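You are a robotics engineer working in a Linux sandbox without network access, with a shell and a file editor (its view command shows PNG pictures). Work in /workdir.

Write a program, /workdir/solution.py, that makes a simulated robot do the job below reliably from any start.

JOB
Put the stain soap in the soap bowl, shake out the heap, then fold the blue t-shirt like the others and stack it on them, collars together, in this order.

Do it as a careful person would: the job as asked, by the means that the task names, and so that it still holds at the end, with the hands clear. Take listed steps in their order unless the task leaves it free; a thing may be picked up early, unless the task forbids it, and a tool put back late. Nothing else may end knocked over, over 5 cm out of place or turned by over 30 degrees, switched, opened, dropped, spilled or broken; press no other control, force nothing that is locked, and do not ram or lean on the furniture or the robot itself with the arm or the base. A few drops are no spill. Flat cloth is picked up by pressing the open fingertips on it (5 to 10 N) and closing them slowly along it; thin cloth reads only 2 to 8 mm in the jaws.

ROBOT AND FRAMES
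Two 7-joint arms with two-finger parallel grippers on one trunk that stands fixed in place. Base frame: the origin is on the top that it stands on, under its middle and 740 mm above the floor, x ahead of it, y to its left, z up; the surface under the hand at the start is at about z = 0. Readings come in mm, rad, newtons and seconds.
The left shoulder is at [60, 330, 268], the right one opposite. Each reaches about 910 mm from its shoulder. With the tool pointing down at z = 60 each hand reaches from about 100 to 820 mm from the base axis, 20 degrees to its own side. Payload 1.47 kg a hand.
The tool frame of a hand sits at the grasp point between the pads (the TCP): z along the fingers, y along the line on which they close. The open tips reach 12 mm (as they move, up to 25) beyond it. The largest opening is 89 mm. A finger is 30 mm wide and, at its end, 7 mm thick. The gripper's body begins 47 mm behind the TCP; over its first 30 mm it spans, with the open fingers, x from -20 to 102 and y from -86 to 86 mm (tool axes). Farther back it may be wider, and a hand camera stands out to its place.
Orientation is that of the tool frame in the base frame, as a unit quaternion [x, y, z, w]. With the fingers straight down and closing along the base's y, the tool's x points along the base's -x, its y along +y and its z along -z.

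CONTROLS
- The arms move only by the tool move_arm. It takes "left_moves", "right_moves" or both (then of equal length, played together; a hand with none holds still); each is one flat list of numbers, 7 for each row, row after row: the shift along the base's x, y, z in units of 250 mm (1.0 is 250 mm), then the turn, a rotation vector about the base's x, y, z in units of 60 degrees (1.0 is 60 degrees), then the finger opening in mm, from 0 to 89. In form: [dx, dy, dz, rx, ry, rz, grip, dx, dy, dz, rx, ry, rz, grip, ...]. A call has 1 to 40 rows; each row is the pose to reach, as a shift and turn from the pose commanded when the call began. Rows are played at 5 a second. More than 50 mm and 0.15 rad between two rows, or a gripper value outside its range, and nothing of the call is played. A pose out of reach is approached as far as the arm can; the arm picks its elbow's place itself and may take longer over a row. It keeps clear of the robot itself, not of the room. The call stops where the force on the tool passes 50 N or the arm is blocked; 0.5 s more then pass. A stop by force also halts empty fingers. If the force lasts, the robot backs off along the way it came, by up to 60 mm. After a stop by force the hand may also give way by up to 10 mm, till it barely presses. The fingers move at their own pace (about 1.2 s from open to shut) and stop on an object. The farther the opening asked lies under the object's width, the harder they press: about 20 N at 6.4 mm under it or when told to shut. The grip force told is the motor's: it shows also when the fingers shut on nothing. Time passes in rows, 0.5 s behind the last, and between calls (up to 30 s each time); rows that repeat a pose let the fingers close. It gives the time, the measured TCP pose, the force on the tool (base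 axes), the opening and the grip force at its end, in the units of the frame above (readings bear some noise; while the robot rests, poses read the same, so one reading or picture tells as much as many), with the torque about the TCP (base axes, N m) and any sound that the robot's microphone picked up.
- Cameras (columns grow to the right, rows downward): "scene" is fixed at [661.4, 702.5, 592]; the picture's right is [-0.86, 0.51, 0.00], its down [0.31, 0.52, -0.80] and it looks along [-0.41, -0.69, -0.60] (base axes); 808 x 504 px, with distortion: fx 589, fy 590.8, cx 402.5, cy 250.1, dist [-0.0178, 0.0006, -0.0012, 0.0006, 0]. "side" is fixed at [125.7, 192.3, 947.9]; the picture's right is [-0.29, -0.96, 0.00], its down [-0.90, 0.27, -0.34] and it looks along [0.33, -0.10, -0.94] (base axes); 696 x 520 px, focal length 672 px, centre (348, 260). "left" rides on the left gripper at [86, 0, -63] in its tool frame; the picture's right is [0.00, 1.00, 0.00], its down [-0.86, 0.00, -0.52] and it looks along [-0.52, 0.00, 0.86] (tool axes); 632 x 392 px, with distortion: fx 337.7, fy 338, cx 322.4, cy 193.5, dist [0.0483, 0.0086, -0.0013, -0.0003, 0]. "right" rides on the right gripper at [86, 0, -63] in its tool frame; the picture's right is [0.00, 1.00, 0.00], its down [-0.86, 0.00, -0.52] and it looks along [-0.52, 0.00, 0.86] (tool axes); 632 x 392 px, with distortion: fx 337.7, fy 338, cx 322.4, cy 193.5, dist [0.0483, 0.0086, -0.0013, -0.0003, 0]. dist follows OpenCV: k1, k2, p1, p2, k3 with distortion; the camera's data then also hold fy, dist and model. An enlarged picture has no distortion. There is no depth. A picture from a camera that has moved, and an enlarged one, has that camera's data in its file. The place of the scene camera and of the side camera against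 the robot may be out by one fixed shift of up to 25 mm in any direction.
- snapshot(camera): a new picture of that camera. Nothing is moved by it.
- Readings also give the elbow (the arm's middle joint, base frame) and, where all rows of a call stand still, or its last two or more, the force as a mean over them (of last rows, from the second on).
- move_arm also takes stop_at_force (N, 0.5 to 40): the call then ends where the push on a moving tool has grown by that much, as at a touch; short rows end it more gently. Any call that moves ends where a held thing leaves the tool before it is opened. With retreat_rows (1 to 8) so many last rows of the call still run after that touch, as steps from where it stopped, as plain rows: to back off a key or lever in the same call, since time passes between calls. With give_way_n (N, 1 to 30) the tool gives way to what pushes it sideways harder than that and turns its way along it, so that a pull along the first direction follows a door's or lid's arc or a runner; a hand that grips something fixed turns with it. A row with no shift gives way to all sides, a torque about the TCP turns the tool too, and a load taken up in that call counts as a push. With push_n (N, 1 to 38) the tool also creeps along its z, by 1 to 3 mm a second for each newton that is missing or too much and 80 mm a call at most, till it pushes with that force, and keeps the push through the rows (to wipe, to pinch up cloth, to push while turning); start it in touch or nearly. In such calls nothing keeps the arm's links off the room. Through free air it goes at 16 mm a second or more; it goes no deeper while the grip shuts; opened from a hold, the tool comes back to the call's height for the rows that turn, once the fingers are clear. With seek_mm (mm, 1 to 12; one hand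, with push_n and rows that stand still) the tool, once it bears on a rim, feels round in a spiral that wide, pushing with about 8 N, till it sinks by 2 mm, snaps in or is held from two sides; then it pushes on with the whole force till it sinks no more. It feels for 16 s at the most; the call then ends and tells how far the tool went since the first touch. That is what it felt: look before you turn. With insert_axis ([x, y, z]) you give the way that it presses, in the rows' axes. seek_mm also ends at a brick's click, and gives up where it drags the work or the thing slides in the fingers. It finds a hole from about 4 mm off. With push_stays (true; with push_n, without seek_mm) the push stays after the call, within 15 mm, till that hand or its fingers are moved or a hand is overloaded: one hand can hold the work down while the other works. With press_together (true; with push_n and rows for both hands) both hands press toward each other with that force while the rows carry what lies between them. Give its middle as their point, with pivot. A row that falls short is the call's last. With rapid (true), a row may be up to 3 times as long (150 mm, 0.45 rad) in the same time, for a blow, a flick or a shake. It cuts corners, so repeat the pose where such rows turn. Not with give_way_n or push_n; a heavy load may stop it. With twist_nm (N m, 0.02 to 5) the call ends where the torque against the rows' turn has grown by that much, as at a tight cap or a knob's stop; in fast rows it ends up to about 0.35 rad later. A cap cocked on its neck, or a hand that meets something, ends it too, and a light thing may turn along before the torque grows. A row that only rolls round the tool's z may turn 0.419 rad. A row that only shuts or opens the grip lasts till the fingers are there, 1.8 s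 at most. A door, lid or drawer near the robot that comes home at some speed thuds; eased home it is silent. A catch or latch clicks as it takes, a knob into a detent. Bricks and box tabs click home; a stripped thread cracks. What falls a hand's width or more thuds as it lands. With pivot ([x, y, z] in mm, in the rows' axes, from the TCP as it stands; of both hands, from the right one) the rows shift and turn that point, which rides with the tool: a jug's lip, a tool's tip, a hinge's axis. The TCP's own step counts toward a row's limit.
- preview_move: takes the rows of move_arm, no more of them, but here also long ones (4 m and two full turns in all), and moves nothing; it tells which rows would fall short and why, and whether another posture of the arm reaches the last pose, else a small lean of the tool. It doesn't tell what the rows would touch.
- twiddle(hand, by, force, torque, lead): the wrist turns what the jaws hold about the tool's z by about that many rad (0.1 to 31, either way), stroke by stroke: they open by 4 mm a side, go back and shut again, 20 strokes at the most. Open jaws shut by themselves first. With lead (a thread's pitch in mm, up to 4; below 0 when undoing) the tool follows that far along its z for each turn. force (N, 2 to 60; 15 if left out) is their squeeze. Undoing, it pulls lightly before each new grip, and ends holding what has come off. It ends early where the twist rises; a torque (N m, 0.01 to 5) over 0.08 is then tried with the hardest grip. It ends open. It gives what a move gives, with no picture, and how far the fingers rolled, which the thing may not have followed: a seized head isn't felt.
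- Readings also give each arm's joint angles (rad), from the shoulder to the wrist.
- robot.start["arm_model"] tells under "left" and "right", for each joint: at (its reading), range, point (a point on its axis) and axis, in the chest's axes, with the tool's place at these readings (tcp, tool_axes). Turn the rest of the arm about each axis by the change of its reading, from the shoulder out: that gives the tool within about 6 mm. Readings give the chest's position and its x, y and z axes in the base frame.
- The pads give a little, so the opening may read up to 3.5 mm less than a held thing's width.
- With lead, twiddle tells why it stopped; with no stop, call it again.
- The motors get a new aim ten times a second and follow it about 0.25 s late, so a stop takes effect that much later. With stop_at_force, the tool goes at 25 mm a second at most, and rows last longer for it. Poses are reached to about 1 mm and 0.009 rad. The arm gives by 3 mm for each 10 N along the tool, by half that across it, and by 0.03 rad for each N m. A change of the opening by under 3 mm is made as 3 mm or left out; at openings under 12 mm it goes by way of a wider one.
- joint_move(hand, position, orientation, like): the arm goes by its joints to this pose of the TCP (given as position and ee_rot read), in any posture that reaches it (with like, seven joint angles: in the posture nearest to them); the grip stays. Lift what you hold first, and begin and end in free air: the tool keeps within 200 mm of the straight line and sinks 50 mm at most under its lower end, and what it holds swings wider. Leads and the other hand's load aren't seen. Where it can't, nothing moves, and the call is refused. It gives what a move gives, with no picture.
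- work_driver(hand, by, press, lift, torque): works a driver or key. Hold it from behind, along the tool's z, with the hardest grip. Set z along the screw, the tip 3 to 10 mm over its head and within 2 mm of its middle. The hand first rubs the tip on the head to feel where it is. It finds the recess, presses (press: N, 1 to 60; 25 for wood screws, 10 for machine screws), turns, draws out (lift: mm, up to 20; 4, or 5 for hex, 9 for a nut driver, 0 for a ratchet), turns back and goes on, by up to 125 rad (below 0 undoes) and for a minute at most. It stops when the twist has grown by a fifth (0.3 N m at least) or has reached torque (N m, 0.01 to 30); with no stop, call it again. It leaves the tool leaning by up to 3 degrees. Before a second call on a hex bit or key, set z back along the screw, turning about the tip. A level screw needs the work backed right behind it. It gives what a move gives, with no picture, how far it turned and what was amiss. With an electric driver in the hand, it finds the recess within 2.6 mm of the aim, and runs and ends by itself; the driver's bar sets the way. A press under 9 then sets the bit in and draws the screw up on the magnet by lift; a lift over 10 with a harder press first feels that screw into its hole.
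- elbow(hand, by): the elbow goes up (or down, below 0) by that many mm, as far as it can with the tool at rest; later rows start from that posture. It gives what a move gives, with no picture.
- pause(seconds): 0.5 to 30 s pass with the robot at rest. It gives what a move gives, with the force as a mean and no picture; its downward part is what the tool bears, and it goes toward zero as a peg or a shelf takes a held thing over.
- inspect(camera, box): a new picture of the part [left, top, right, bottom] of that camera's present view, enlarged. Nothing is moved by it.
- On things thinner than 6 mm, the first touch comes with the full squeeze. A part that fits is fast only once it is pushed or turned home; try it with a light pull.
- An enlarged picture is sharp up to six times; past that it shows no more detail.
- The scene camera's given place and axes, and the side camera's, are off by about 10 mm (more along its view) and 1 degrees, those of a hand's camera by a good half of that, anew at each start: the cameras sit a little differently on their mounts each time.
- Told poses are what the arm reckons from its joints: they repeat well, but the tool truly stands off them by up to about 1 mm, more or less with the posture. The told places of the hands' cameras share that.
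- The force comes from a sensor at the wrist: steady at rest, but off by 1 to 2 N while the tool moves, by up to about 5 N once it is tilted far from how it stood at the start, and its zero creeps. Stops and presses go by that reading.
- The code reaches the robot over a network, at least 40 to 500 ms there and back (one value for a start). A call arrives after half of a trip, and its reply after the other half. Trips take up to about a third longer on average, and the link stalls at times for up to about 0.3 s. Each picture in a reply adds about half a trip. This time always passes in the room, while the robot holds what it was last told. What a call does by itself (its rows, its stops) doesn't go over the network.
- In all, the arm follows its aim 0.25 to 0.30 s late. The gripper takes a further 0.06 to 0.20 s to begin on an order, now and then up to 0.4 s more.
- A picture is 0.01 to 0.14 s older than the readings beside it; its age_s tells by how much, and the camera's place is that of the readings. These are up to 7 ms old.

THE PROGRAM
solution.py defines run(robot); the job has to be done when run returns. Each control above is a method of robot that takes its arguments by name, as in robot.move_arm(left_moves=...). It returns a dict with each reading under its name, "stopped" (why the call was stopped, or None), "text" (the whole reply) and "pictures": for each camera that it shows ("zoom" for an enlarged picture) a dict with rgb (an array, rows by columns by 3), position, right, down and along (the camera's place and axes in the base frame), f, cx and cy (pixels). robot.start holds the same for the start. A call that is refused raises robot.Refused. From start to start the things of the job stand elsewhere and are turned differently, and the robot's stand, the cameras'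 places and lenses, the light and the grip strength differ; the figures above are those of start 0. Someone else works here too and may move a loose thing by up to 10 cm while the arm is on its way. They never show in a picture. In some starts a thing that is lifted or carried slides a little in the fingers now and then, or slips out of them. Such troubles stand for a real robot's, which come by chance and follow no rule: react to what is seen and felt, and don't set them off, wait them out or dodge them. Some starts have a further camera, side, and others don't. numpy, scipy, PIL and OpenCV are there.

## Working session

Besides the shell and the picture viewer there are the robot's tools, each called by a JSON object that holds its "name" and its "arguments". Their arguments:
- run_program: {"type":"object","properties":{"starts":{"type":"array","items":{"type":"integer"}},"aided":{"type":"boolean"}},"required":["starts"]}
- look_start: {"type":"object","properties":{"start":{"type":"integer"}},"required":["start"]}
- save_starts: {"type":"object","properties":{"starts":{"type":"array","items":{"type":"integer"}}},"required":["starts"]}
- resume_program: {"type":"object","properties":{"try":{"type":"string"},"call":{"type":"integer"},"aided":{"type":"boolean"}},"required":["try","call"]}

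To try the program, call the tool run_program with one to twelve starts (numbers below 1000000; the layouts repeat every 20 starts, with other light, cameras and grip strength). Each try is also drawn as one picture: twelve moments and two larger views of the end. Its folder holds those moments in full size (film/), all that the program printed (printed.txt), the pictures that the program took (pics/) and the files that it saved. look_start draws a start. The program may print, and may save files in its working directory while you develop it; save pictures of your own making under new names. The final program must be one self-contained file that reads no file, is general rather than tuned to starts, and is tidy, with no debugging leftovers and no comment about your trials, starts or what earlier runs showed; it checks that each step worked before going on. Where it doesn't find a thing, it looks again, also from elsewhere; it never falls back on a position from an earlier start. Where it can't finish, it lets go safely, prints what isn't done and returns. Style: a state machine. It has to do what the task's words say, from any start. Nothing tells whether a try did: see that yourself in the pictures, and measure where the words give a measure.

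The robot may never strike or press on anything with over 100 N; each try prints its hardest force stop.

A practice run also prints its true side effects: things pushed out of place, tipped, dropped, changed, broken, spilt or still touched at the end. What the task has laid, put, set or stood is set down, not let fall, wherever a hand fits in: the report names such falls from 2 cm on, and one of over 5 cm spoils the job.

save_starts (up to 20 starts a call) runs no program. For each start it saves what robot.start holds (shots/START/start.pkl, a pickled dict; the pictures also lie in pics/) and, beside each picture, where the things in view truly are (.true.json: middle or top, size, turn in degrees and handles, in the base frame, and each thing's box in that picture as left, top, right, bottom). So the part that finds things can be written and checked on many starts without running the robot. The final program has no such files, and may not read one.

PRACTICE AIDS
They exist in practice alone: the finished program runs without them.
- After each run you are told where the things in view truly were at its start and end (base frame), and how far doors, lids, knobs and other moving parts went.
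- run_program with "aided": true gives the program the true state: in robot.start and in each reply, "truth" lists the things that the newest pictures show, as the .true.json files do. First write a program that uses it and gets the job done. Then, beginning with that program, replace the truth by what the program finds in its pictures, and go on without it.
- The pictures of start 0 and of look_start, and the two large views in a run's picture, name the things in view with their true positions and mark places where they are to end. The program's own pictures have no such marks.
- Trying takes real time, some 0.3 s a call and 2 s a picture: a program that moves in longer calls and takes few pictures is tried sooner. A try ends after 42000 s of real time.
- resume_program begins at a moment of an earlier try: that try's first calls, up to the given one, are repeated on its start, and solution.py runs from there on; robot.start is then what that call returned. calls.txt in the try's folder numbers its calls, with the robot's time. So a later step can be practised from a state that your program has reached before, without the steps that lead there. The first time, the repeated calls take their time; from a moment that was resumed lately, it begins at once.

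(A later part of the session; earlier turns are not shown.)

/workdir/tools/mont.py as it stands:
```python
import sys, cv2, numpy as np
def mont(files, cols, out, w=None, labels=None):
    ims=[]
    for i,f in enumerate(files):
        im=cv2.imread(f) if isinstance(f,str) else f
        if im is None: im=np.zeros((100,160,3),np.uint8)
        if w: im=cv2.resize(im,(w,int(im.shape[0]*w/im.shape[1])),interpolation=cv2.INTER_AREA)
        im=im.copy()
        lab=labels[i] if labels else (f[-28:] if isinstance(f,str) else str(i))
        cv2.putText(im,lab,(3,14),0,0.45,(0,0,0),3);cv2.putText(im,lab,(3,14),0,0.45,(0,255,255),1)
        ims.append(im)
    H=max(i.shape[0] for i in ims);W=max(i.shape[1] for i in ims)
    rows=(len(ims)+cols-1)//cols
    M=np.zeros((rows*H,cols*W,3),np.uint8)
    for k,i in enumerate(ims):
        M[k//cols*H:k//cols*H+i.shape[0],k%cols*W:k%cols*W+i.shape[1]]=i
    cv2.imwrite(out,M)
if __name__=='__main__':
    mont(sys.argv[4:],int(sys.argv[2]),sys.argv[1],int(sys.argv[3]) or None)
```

View /workdir/view/a.jpg

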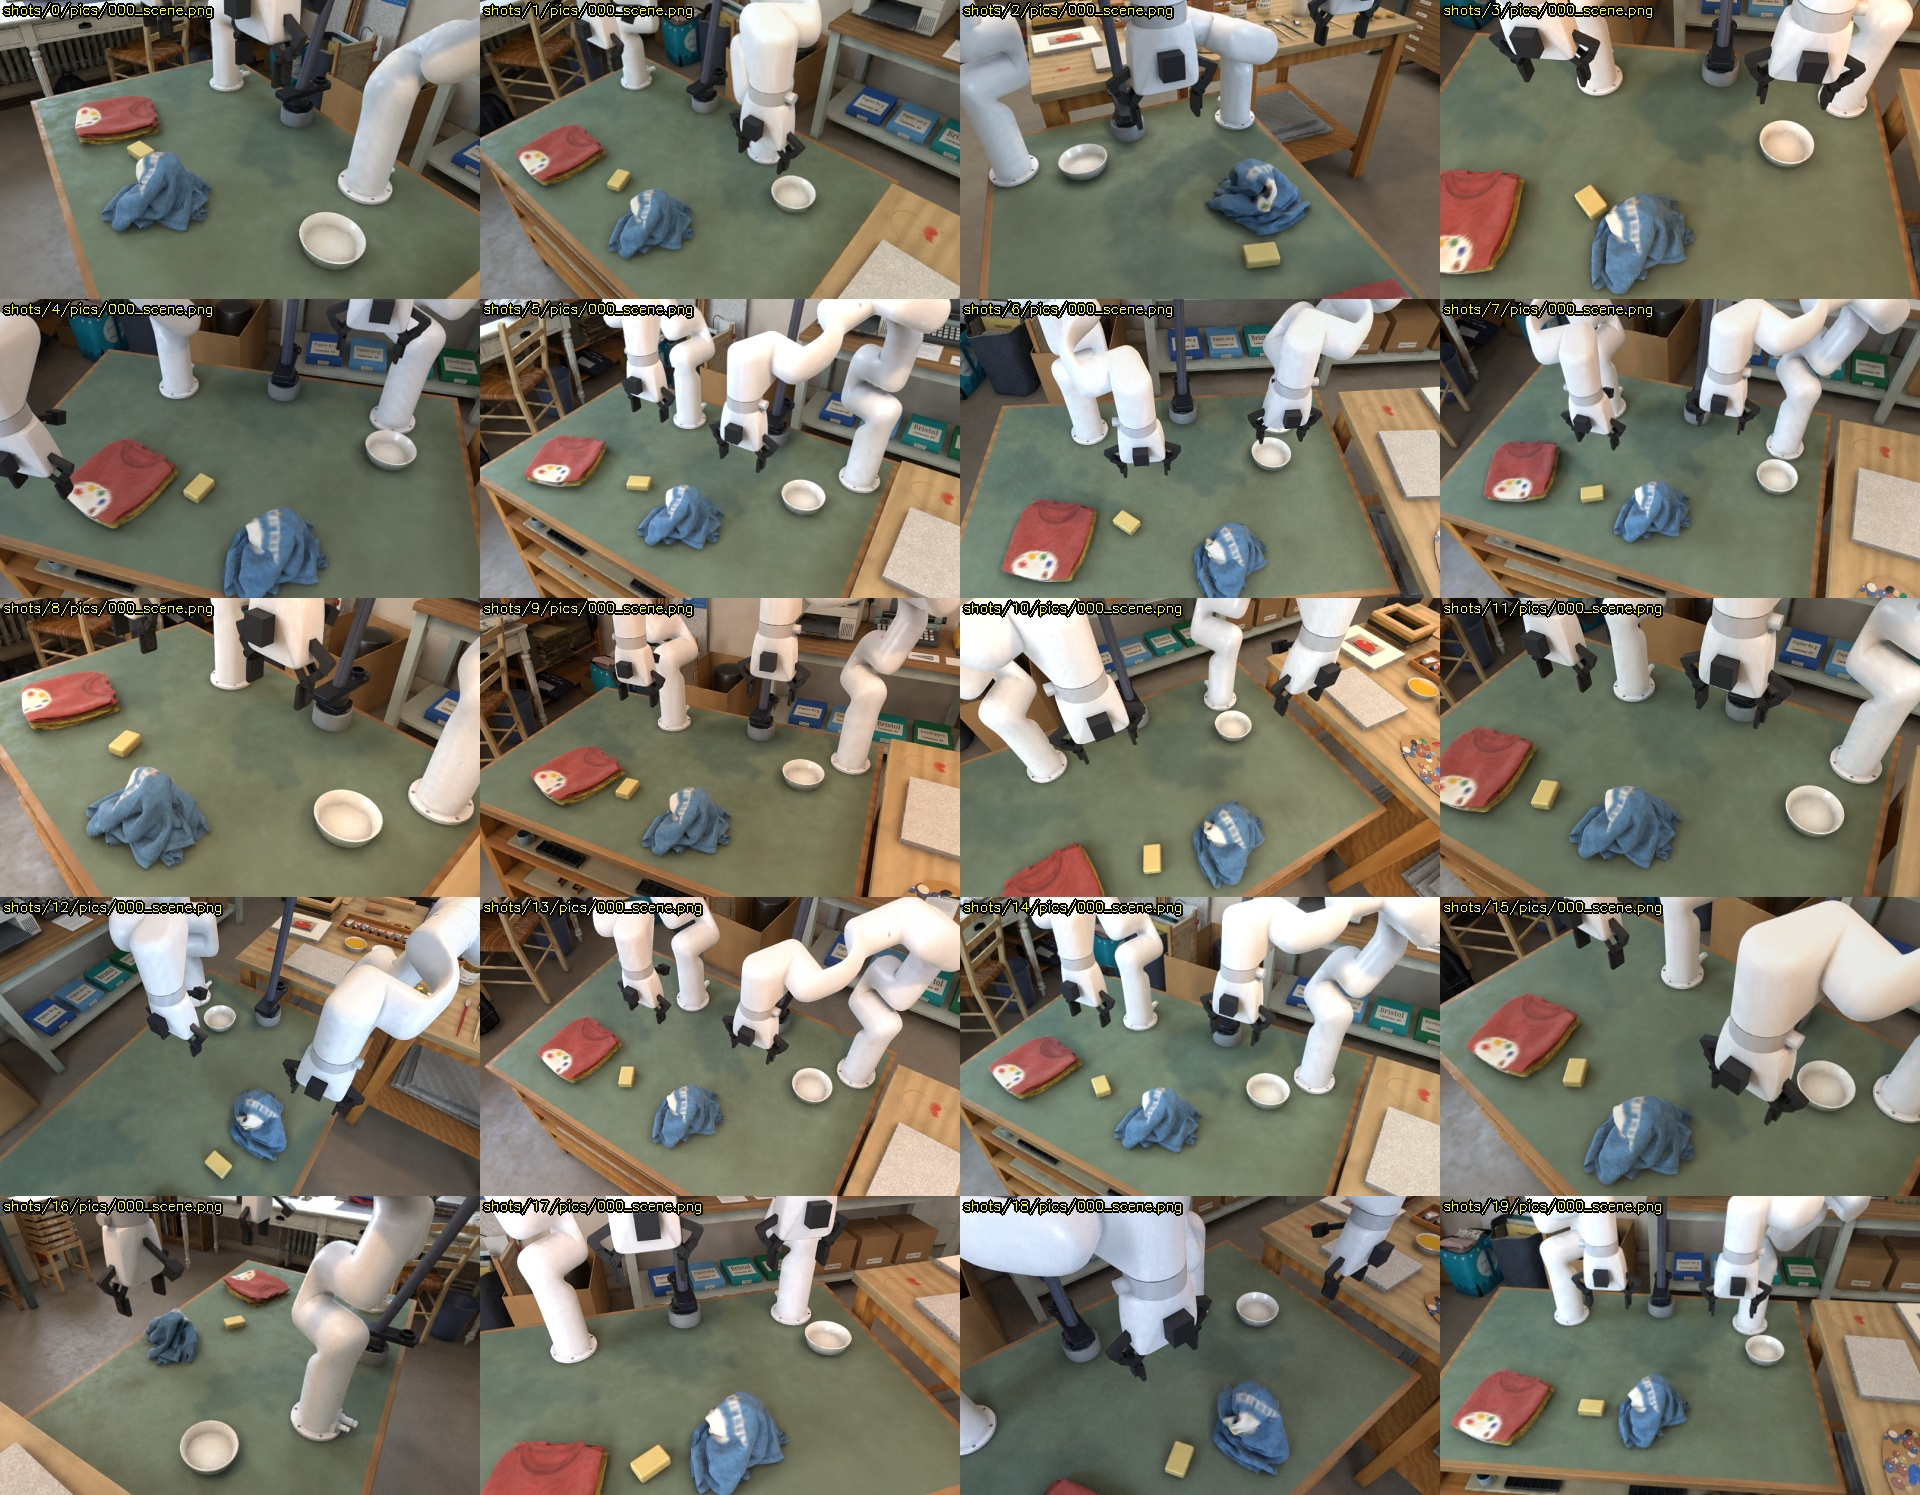

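View /workdir/view/b.jpg

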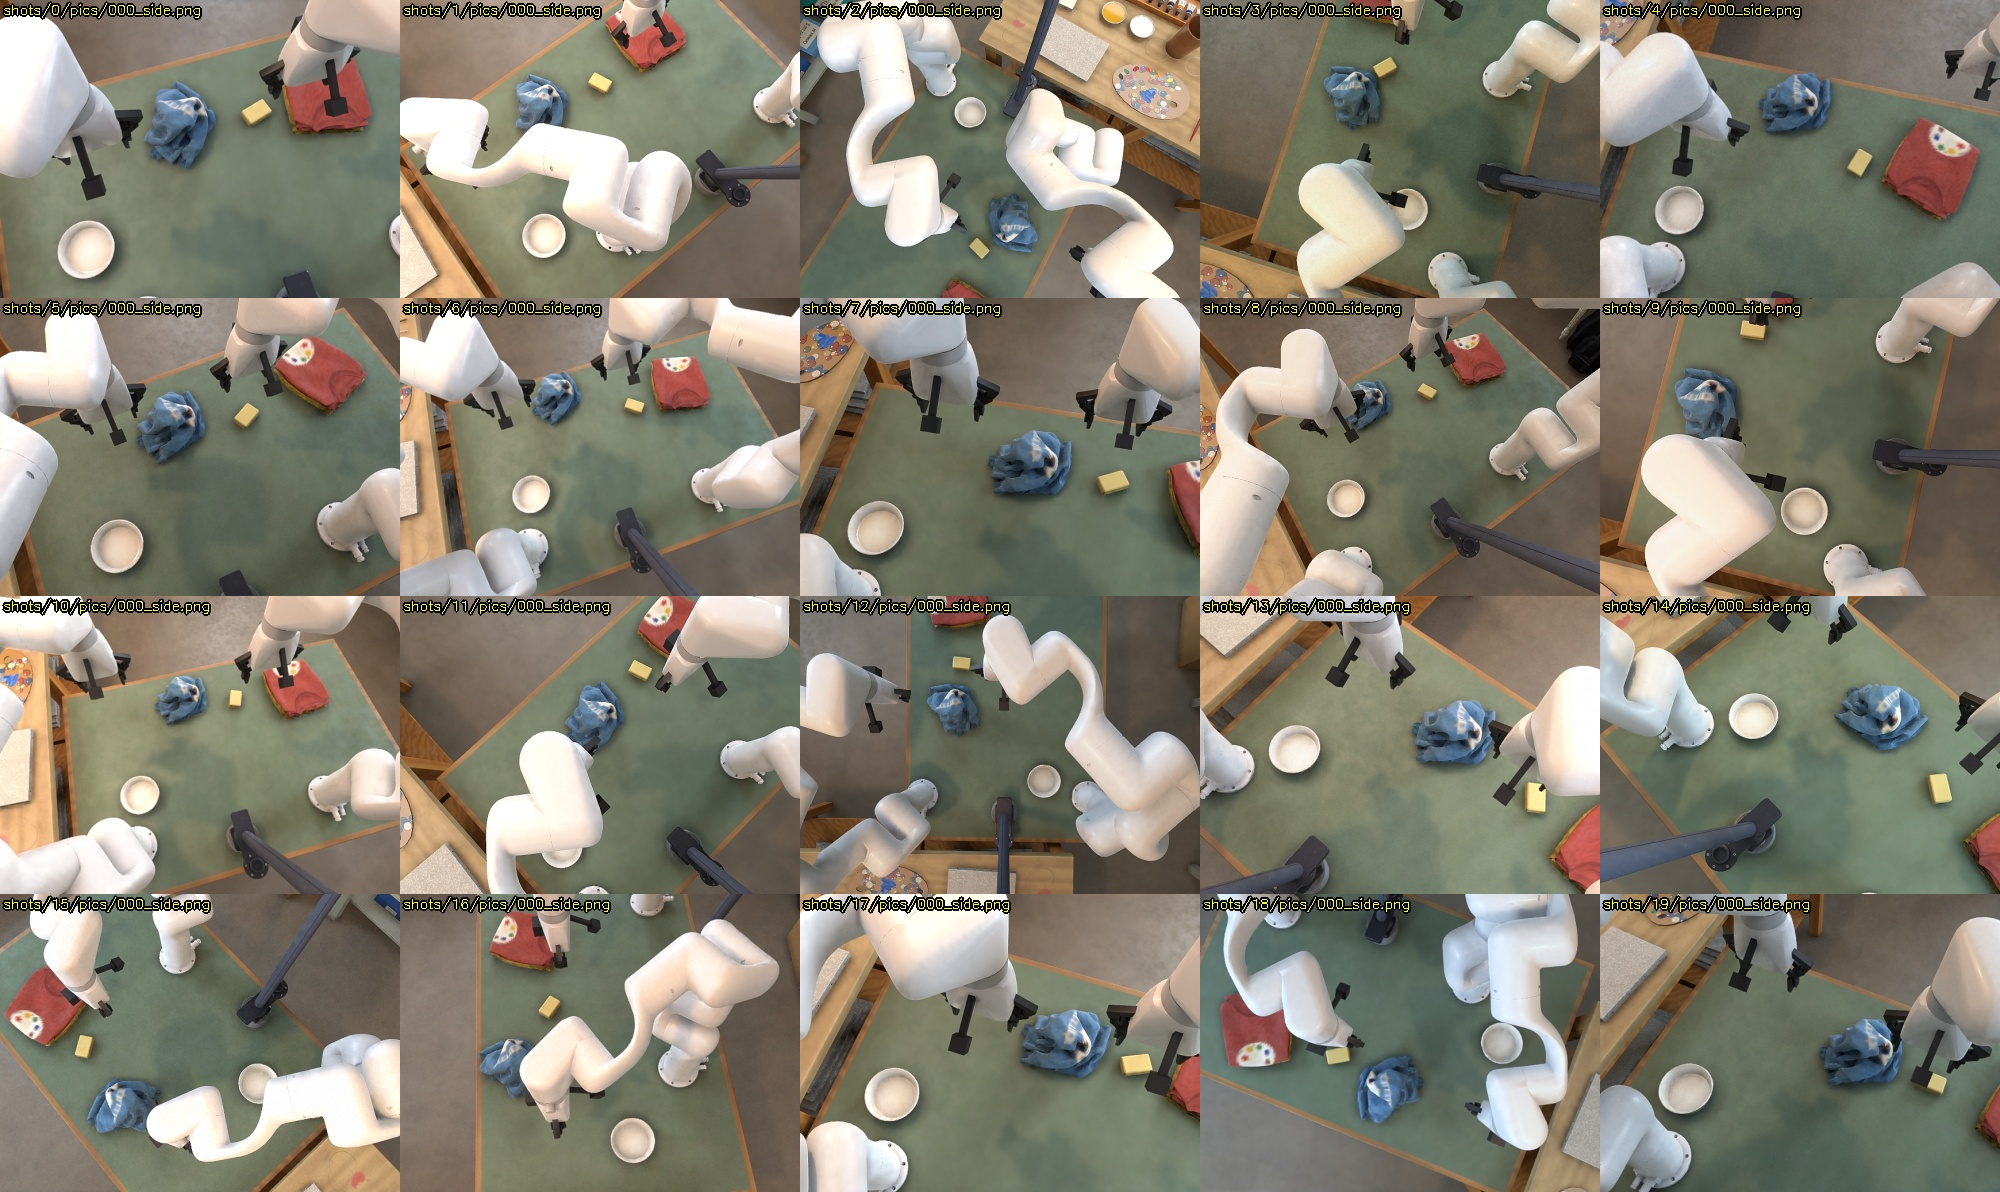

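```bash
cd /workdir; python3 - <<'EOF'
import json,pickle,glob, numpy as np
for i in range(20):
    T={}
    for f in glob.glob(f'shots/{i}/pics/*.true.json'):
        for t in json.load(open(f))['things']: T[t['name']]=t
    t=T['blue painting t-shirt']; c=np.array(t['centre'])
    n=np.array(t['neck'])-c
    a=np.arctan2(n[1],n[0]); R=np.array([[np.cos(a),np.sin(a),0],[-np.sin(a),np.cos(a),0],[0,0,1]])
    print(i,c[:2],round(np.degrees(a)),(R@n).round(),((np.array(t['own_corners'])-c)@R.T).round()[:,:2].tolist(), T['bowl']['top'])
EOF
cat > tools/geo.py <<'EOF'
import numpy as np, cv2
def project(cam,P):
    P=np.asarray(P,float); d=P-np.asarray(cam['position'])
    z=d@np.asarray(cam['along']); z=np.where(z<1,1e-3,z)
    x=d@np.asarray(cam['right'])/z; y=d@np.asarray(cam['down'])/z
    if cam.get('dist') is not None:
        k1,k2,p1,p2,k3=cam['dist']; r2=np.minimum(x*x+y*y,3); s=1+k1*r2+k2*r2*r2+k3*r2**3
        x,y=x*s+2*p1*x*y+p2*(r2+2*x*x),y*s+p1*(r2+2*y*y)+2*p2*x*y
    return np.stack([cam['f']*x+cam['cx'],cam.get('fy',cam['f'])*y+cam['cy']],-1)
def ortho(cam,z=0,x0=-200,x1=1100,y0=-1000,y1=900,s=3.):
    X,Y=np.meshgrid(np.arange(x1,x0,-s),np.arange(y1,y0,-s),indexing='ij')
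    uv=project(cam,np.stack([X,Y,X*0+z],-1)).astype(np.float32)
    return cv2.remap(cam['rgb'],uv[...,0],uv[...,1],cv2.INTER_LINEAR)
EOF
python3 - <<'EOF'
import sys; sys.path.insert(0,'tools')
from geo import *; from mont import mont; import pickle
ims=[]
for i in range(20):
    d=pickle.load(open(f'shots/{i}/start.pkl','rb'))['pictures']
    o=ortho(d['scene'],s=4.)
    for c in ['side','left','right']:
        p=ortho(d[c],s=4.); m=o.sum(2)==0; o[m]=p[m]
    o=o[...,::-1].copy()
    for x in range(0,1100,200): cv2.line(o,(0,(1100-x)//4),(475,(1100-x)//4),(255,255,255),1 )
    for y in range(-800,900,200): cv2.line(o,((900-y)//4,0),((900-y)//4,325),(255,255,255) if y else (0,0,255),1 )
    ims.append(o)
mont(ims,4,'view/a.jpg')
EOF
```

```text
0 [502. 127.] 175 [105.   0. -33.] [[-73.0, -35.0], [-16.0, 18.0], [63.0, -78.0], [-89.0, 34.0]] [259.0, 418.0, 5.0]
1 [523. 277.] 168 [107.  -0. -33.] [[-72.0, -36.0], [-15.0, 17.0], [63.0, -78.0], [-88.0, 33.0]] [180.0, 511.0, 5.0]
2 [422. 212.] -110 [106.  -0. -33.] [[-72.0, -37.0], [-16.0, 17.0], [63.0, -78.0], [-88.0, 33.0]] [119.0, -149.0, 5.0]
3 [ 516. -133.] 151 [107.  -0. -33.] [[-72.0, -37.0], [-15.0, 17.0], [63.0, -78.0], [-89.0, 33.0]] [241.0, 172.0, 5.0]
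4 [582.  86.] 149 [106.   0. -33.] [[-72.0, -35.0], [-15.0, 18.0], [62.0, -78.0], [-88.0, 34.0]] [211.0, 319.0, 5.0]
5 [508. -43.] 141 [107.  -0. -33.] [[-71.0, -36.0], [-15.0, 17.0], [64.0, -77.0], [-88.0, 34.0]] [249.0, 212.0, 5.0]
6 [574.  91.] 158 [106.   0. -33.] [[-73.0, -35.0], [-16.0, 17.0], [62.0, -78.0], [-89.0, 35.0]] [228.0, 275.0, 5.0]
7 [453. -10.] 140 [107.  -0. -33.] [[-72.0, -36.0], [-15.0, 18.0], [64.0, -77.0], [-88.0, 33.0]] [218.0, 321.0, 5.0]
8 [543. -20.] 132 [106.   0. -33.] [[-73.0, -36.0], [-16.0, 17.0], [63.0, -78.0], [-89.0, 33.0]] [259.0, 236.0, 5.0]
9 [544. -21.] 142 [107.  -0. -33.] [[-72.0, -36.0], [-15.0, 17.0], [63.0, -77.0], [-89.0, 33.0]] [210.0, 205.0, 5.0]
10 [549.  61.] 139 [106.   0. -33.] [[-73.0, -37.0], [-15.0, 17.0], [63.0, -79.0], [-89.0, 33.0]] [217.0, 288.0, 5.0]
11 [486. -85.] 133 [106.  -0. -33.] [[-72.0, -35.0], [-15.0, 18.0], [63.0, -77.0], [-88.0, 34.0]] [263.0, 270.0, 5.0]
12 [410. 200.] -124 [107.   0. -33.] [[-72.0, -37.0], [-14.0, 18.0], [64.0, -78.0], [-88.0, 33.0]] [125.0, -153.0, 5.0]
13 [492. -61.] 166 [106.   0. -33.] [[-73.0, -35.0], [-16.0, 18.0], [62.0, -78.0], [-89.0, 34.0]] [200.0, 226.0, 5.0]
14 [443.   1.] 138 [106.  -0. -33.] [[-72.0, -36.0], [-16.0, 18.0], [63.0, -78.0], [-89.0, 34.0]] [195.0, 224.0, 5.0]
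15 [523. -45.] 165 [106.  -0. -33.] [[-72.0, -35.0], [-15.0, 18.0], [63.0, -77.0], [-88.0, 34.0]] [159.0, 183.0, 5.0]
16 [570. 269.] 160 [107.  -0. -33.] [[-72.0, -36.0], [-15.0, 17.0], [63.0, -78.0], [-89.0, 32.0]] [236.0, 541.0, 5.0]
17 [485.  17.] 134 [107.  -0. -33.] [[-71.0, -37.0], [-15.0, 17.0], [64.0, -78.0], [-88.0, 34.0]] [224.0, 367.0, 5.0]
18 [464. 206.] 167 [107.   0. -33.] [[-72.0, -36.0], [-15.0, 17.0], [63.0, -78.0], [-88.0, 33.0]] [207.0, 482.0, 5.0]
19 [496.  17.] 158 [106.  -0. -33.] [[-72.0, -37.0], [-15.0, 17.0], [64.0, -78.0], [-88.0, 33.0]] [220.0, 365.0, 5.0]
```

View /workdir/view/a.jpg

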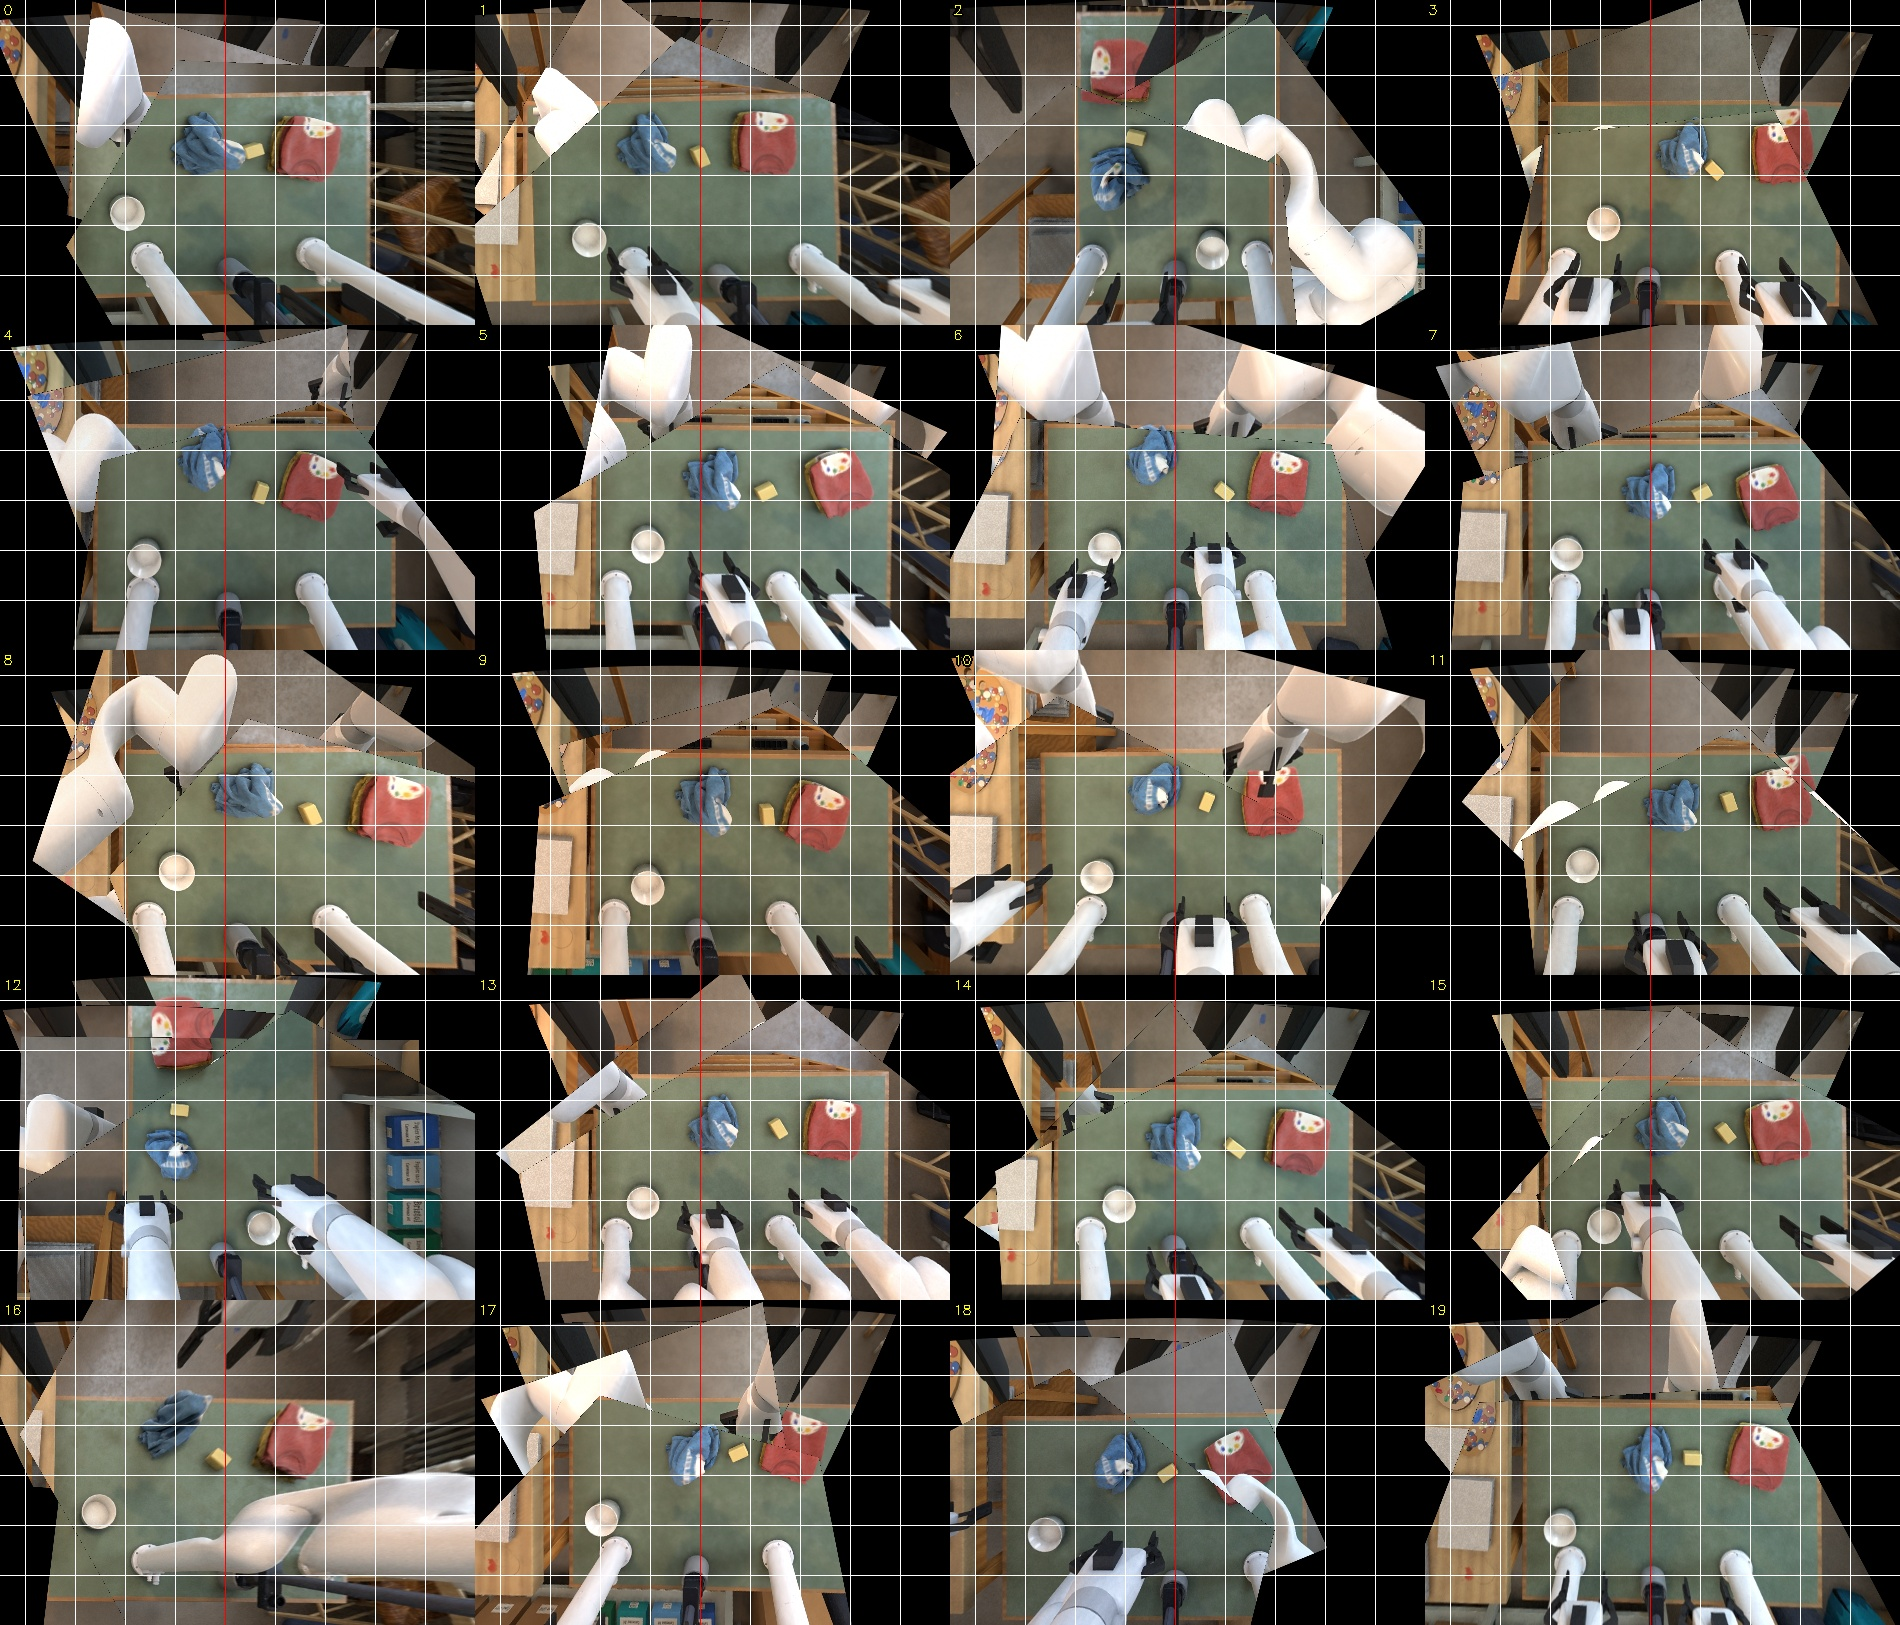

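```bash
cd /workdir; mkdir -p dev; cat > dev/lib0.py <<'EOF'
import time, pickle, os
import numpy as np, cv2
from scipy.spatial.transform import Rotation as Rot, Slerp

DOWN = Rot.from_quat([0, 1, 0, 0])
def tool(yaw=0., pitch=0., roll=0.):
    """yaw about z; pitch>0 swings the fingers towards the yawed +x; roll>0 towards yawed +y"""
    return Rot.from_euler('z', yaw, degrees=True) * Rot.from_euler('y', -pitch, degrees=True) * Rot.from_euler('x', roll, degrees=True) * DOWN

class Rig:
    def __init__(s, robot):
        s.r = robot; s.last = robot.start; s.n = 0
        s.grip = {h: 89. if s.last[h + '_opening'] > 80 else (0. if s.last[h + '_opening'] < 15 else s.last[h + '_opening']) for h in ('left', 'right')}
    def pos(s, h): return np.array(s.last[h + '_position'], float)
    def rot(s, h): return Rot.from_quat(s.last[h + '_ee_rot'])
    def rows(s, h, poses):
        p0, r0 = s.pos(h), s.rot(h); out = []
        for p, r, g in poses:
            out += list((p - p0) / 250) + list((r * r0.inv()).as_rotvec() / (np.pi / 3)) + [float(g)]
        return [float(v) for v in out]
    def play(s, plan, **kw):
        n = max(len(v) for v in plan.values())
        plan = {h: v + [v[-1]] * (n - len(v)) for h, v in plan.items()}
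        k = (n + 39) // 40; per = (n + k - 1) // k
        for i in range(0, n, per):
            t = time.time()
            s.last = s.r.move_arm(**{h + '_moves': s.rows(h, v[i:i + per]) for h, v in plan.items()}, **kw)
            for h, v in plan.items(): s.grip[h] = v[i:i + per][-1][2]
            s.log('move', t)
            if s.last['stopped']: break
        return s.last
    def log(s, what, t):
        L = s.last; s.n += 1
        print(s.n, what, 't', L['time_s'], 'real %.1f' % (time.time() - t), 'L', L['left_position'], L['left_opening'], L['left_force'], 'R', L['right_position'], L['right_opening'], L['right_force'], L['stopped'], list(L.get('pictures', {})), flush=True)
    def go(s, step=45., turn=0.14, hold=0, left=None, right=None, **kw):
        """each hand: list of waypoints (p, R or None, grip or None), in step"""
        W = {h: (w if isinstance(w, list) else [w]) for h, w in (('left', left), ('right', right)) if w is not None}
        cur = {h: (s.pos(h), s.rot(h), s.grip[h]) for h in W}; plan = {h: [] for h in W}
        for k in range(max(len(w) for w in W.values())):
            nxt = {}
            for h, w in W.items():
                p, r, g = (tuple(w[min(k, len(w) - 1)]) + (None, None))[:3]
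                nxt[h] = (cur[h][0] if p is None else np.array(p, float), cur[h][1] if r is None else r, cur[h][2] if g is None else g)
            n = max(1, *[int(np.ceil(max(np.linalg.norm(nxt[h][0] - cur[h][0]) / step, (nxt[h][1] * cur[h][1].inv()).magnitude() / turn))) for h in W])
            for h in W:
                dv = (nxt[h][1] * cur[h][1].inv()).as_rotvec()
                for i in range(1, n + 1):
                    a = i / n
                    plan[h].append((cur[h][0] + a * (nxt[h][0] - cur[h][0]), Rot.from_rotvec(a * dv) * cur[h][1], nxt[h][2]))
            cur = nxt
        for h in W: plan[h] += [plan[h][-1]] * hold
        return s.play(plan, **kw)
    def snap(s, c):
        t = time.time(); r = s.r.snapshot(camera=c)
        print('snap', c, 'real %.1f' % (time.time() - t), [k for k in r if k not in ('pictures', 'text')][:3])
        for th in r.get('truth', []) if isinstance(r.get('truth'), list) else []:
            if 'blue' in th.get('name', ''): print('   ', th)
        s.shot = r
        return r['pictures'][c]
def thing(rep, name):
    T = rep['truth']
    if isinstance(T, dict): T = T.get('things', T)
    for t in T:
        if name in t['name']: return t
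EOF
cat > dev/e1.py <<'EOF'
def run(robot):
    print(os.getcwd(), os.listdir('.'), os.path.exists('/workdir/dev'))
    g = Rig(robot)
    print(robot.start['truth'])
    c = np.array(thing(robot.start, 'blue')['centre'])
    g.go(left=([c[0], c[1], 200], tool(0)), right=([350, -350, 350], tool(60, 30)))
    print(g.last['text'])
    g.go(left=([c[0], c[1], 40],))
    g.go(left=(None, None, 0))
    g.go(left=([420, 100, 720],))
    for c in ('scene', 'side', 'right', 'left'): g.snap(c)
EOF
cat dev/lib0.py dev/e1.py > solution.py
```

```text
(no output)
```

{"name": "run_program", "arguments": {"starts": [0], "aided": true}}

```text
start 0: the program ran to its end; ended at 11 s after 8 calls; force stops 0; side effects: wj tee is still touched; picture: runs/002_start0/film.png
truly, at the start (base frame, mm): stain soap middle [476.0, -74.0, 13.0], turned 106.0 degrees; bowl top [259.0, 418.0, 5.0], turned 177.0 degrees; blue painting t-shirt middle [502.0, 127.0, 35.0], its own corners (two of the hem, then the upper outer ends) [[578.0, 155.0, 2.0], [516.0, 108.0, 1.0], [447.0, 211.0, 1.0], [587.0, 85.0, 3.0]], the middle of its top edge [397.0, 137.0, 2.0], 17% lying open; folded red t-shirt middle [483.0, -268.0, 31.0], turned 79.0 degrees; folded yellow t-shirt middle [477.0, -255.0, 10.0], turned 78.0 degrees; soap bowl middle [259.0, 418.0, 18.0], turned 177.0 degrees
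truly, at the end (base frame, mm): stain soap middle [476.0, -74.0, 13.0], turned 106.0 degrees; bowl top [259.0, 418.0, 5.0], turned 177.0 degrees; blue painting t-shirt middle [435.0, 112.0, 507.0], its own corners (two of the hem, then the upper outer ends) [[502.0, 153.0, 414.0], [457.0, 112.0, 503.0], [374.0, 131.0, 449.0], [501.0, 112.0, 343.0]], the middle of its top edge [321.0, 80.0, 485.0], 11% lying open; folded red t-shirt middle [483.0, -268.0, 31.0], turned 79.0 degrees; folded yellow t-shirt middle [477.0, -255.0, 10.0], turned 78.0 degrees
.0, 259.8, 551.8]
right_position: [349.8, -350.6, 350.6]
right_ee_rot: [-0.482, 0.837, 0.13, 0.222]
right_force: [0.7, 0.6, 0.3]
right_torque: [-0.09, 0.09, 0.03]
right_opening: 88.9
right_grip_force: 0.1
right_joint angles: [1.862, -1.962, -0.4, 2.309, -0.972, 2.143, -3.06]
right_elbow: [163.0, -601.0, 201.0]
left joints allow a turn about the tool's z of: [0.175, -6.283]
right joints allow a turn about the tool's z of: [6.283, 0.0]
chest position: [-0.0, 0.1, 267.9]
chest axes: [[1.0, 0.0, 0.0], [0.0, 1.0, 0.0], [0.0, 0.0, 1.0]]
2 move t 4.6 real 13.2 L [502.6, 126.6, 39.8] 88.9 [-0.5, -0.3, 1.5] R [349.8, -350.4, 351.1] 88.9 [0.8, 0.2, 0.0] None []
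3 move t 7.5 real 79.0 L [502.9, 126.5, 41.6] 21.3 [-0.2, -0.3, 4.0] R [349.8, -350.4, 351.1] 88.9 [0.9, 0.2, 0.2] None []
4 move t 10.9 real 156.2 L [438.9, 106.6, 558.0] 20.3 [0.0, 0.0, -0.9] R [349.9, -350.4, 351.1] 88.9 [0.8, 0.1, 0.0] None []
snap scene real 6.1 ['stopped', 'taken', 'truth']
    {'name': 'blue painting t-shirt', 'centre': [435.0, 112.0, 507.0], 'corners': [[393.0, 47.0, 443.0], [545.0, 154.0, 419.0], [488.0, 182.0, 431.0], [313.0, 94.0, 492.0]], 'top_z': 600.0, 'own_corners': [[500.0, 151.0, 413.0], [457.0, 112.0, 503.0], [374.0, 132.0, 449.0], [500.0, 111.0, 343.0]], 'lies_open': 0.11, 'neck': [321.0, 83.0, 485.0]}
snap side real 8.3 ['stopped', 'taken', 'truth']
    {'name': 'blue painting t-shirt', 'centre': [435.0, 112.0, 507.0], 'corners': [[386.0, 50.0, 447.0], [530.0, 132.0, 377.0], [489.0, 183.0, 432.0], [316.0, 100.0, 491.0]], 'top_z': 600.0, 'own_corners': [[502.0, 152.0, 414.0], [457.0, 112.0, 503.0], [374.0, 130.0, 449.0], [502.0, 111.0, 343.0]], 'lies_open': 0.11, 'neck': [321.0, 79.0, 486.0]}
snap right real 9.3 ['stopped', 'taken', 'truth']
    {'name': 'blue painting t-shirt', 'centre': [435.0, 112.0, 507.0], 'corners': [[395.0, 46.0, 443.0], [544.0, 151.0, 413.0], [488.0, 182.0, 431.0], [314.0, 92.0, 492.0]], 'top_z': 600.0, 'own_corners': [[500.0, 152.0, 413.0], [457.0, 112.0, 503.0], [374.0, 130.0, 449.0], [500.0, 115.0, 343.0]], 'lies_open': 0.11, 'neck': [321.0, 80.0, 486.0]}
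snap left real 7.7 ['stopped', 'taken', 'truth']
    {'name': 'blue painting t-shirt', 'centre': [435.0, 112.0, 507.0], 'corners': [[394.0, 47.0, 443.0], [540.0, 153.0, 412.0], [489.0, 183.0, 432.0], [316.0, 102.0, 491.0]], 'top_z': 600.0, 'own_corners': [[502.0, 153.0, 414.0], [457.0, 112.0, 503.0], [374.0, 131.0, 449.0], [501.0, 113.0, 343.0]], 'lies_open': 0.11, 'neck': [321.0, 82.0, 485.0]}
```

```bash
cd /workdir; ls -R runs/002_start0 | head -60; cat runs/002_start0/calls.txt; head -c 2500 runs/002_start0/printed.txt; python3 tools/mont.py view/a.jpg 2 0 runs/002_start0/pics/00[1-9]*.png
```

```text
runs/002_start0:
calls.txt
film
film.png
pics
printed.txt
solution.py

runs/002_start0/film:
00_0s.png
01_0s.png
02_7s.png
03_7s.png
04_7s.png
05_7s.png
06_11s.png
07_11s.png
08_11s.png
09_11s.png
10_11s.png
11_11s.png

runs/002_start0/pics:
000_left.json
000_left.png
000_right.json
000_right.png
000_scene.json
000_scene.png
000_side.json
000_side.png
006_scene.json
006_scene.png
007_side.json
007_side.png
008_right.json
008_right.png
009_left.json
009_left.png
1 3.2 s move_arm
2 4.6 s move_arm
3 7.5 s move_arm
4 10.9 s move_arm
5 11.0 s snapshot
6 11.1 s snapshot
7 11.2 s snapshot
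8 11.4 s snapshot
/workdir/runs/002_start0 ['.link', 'solution.py', 'printed.txt', 'pics'] True
[{'name': 'stain soap', 'centre': [476.0, -74.0, 13.0], 'size': [70.0, 45.0, 25.0], 'yaw': 106.0, 'tilt': 0, 'foot_top_z': [0.0, 25.0]}, {'name': 'bowl', 'top': [259.0, 418.0, 5.0], 'size': [78.0, 78.0], 'yaw': 177.0}, {'name': 'blue painting t-shirt', 'centre': [502.0, 127.0, 35.0], 'corners': [[501.0, 33.0, 10.0], [629.0, 108.0, 4.0], [487.0, 230.0, 6.0], [382.0, 143.0, 7.0]], 'top_z': 128.0, 'own_corners': [[578.0, 155.0, 2.0], [516.0, 108.0, 1.0], [447.0, 211.0, 1.0], [587.0, 85.0, 3.0]], 'lies_open': 0.17, 'neck': [397.0, 137.0, 2.0]}, {'name': 'folded red t-shirt', 'centre': [483.0, -268.0, 31.0], 'size': [215.0, 244.0, 21.0], 'yaw': 79.0, 'tilt': 0, 'foot_top_z': [21.0, 41.0]}, {'name': 'folded yellow t-shirt', 'centre': [477.0, -255.0, 10.0], 'size': [215.0, 244.0, 21.0], 'yaw': 78.0, 'tilt': 0, 'foot_top_z': [-2.0, 22.0]}, {'name': 'soap bowl', 'centre': [259.0, 418.0, 18.0], 'size': [128.0, 125.0, 35.0], 'yaw': 177.0, 'tilt': 0, 'foot_top_z': [0.0, 35.0]}]
1 move t 3.2 real 6.1 L [501.4, 127.3, 200.2] 88.9 [-0.3, -0.1, -0.1] R [349.8, -350.6, 350.6] 88.9 [0.7, 0.6, 0.3] None []
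time_s: 3.2
left_position: [501.4, 127.3, 200.2]
left_ee_rot: [0.001, 1.0, 0.0, 0.0]
left_force: [-0.3, -0.1, -0.1]
left_torque: [0.01, -0.05, 0.01]
left_opening: 88.9
left_grip_force: 0.0
left_joint angles: [1.499, 0.176, -1.119, 2.025, 0.183, 1.047, -2.85]
left_elbow: [112.0, 259.8, 551.8]
right_position: [349.8, -350.6, 350.6]
right_ee_rot: [-0.482, 0.837, 0.13, 0.222]
right_force: [0.7, 0.6, 0.3]
right_torque: [-0.09, 0.09, 0.03]
right_opening: 88.9
right_grip_force: 0.1
right_joint angles: [1.862, -1.962, -0.4, 2.309, -0.972, 2.143, -3.06]
right_elbow: [163.0, -601.0, 201.0]
left joints allow a turn about the tool's z of: [0.175, -6.283]
right joints allow a turn about the tool's z of: [6.283, 0.0]
chest position: [-0.0, 0.1, 267.9]
chest axes: [[1.0, 0.0, 0.0], [0.0, 1.0, 0.0], [0.0, 0.0, 1.0]]
2 move t 4.6 real 13.2 L [502.6, 126.6, 39.8] 88.9 [-0.5, -0.3, 1.5] R [349.8, -350.4, 351.1] 88.9 [0.8, 0.2, 0.0] None []
3 move t 7.5 real 79.0 L [502.9, 126.5, 41.6] 21.3 [-0.2, -0.3, 4.0] R [349.8, -350.4, 351.1] 88.9 [0.9, 0.2, 0.2] None []
4 move t 10.9 real 156.2 L [438.9, 106.6, 558.0] 20.3 [0.0, 0.0, -0.9] R [349.9, -350.4, 351.1] 88.9 [0.8, 0.1, 0.0] None []
snap scene real 6.1 ['stopped', 'taken', 'truth']
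    {'name': 'blue painting t-shirt', 'centre': [435.0, 112.0, 507.0], 'corners': [[
```

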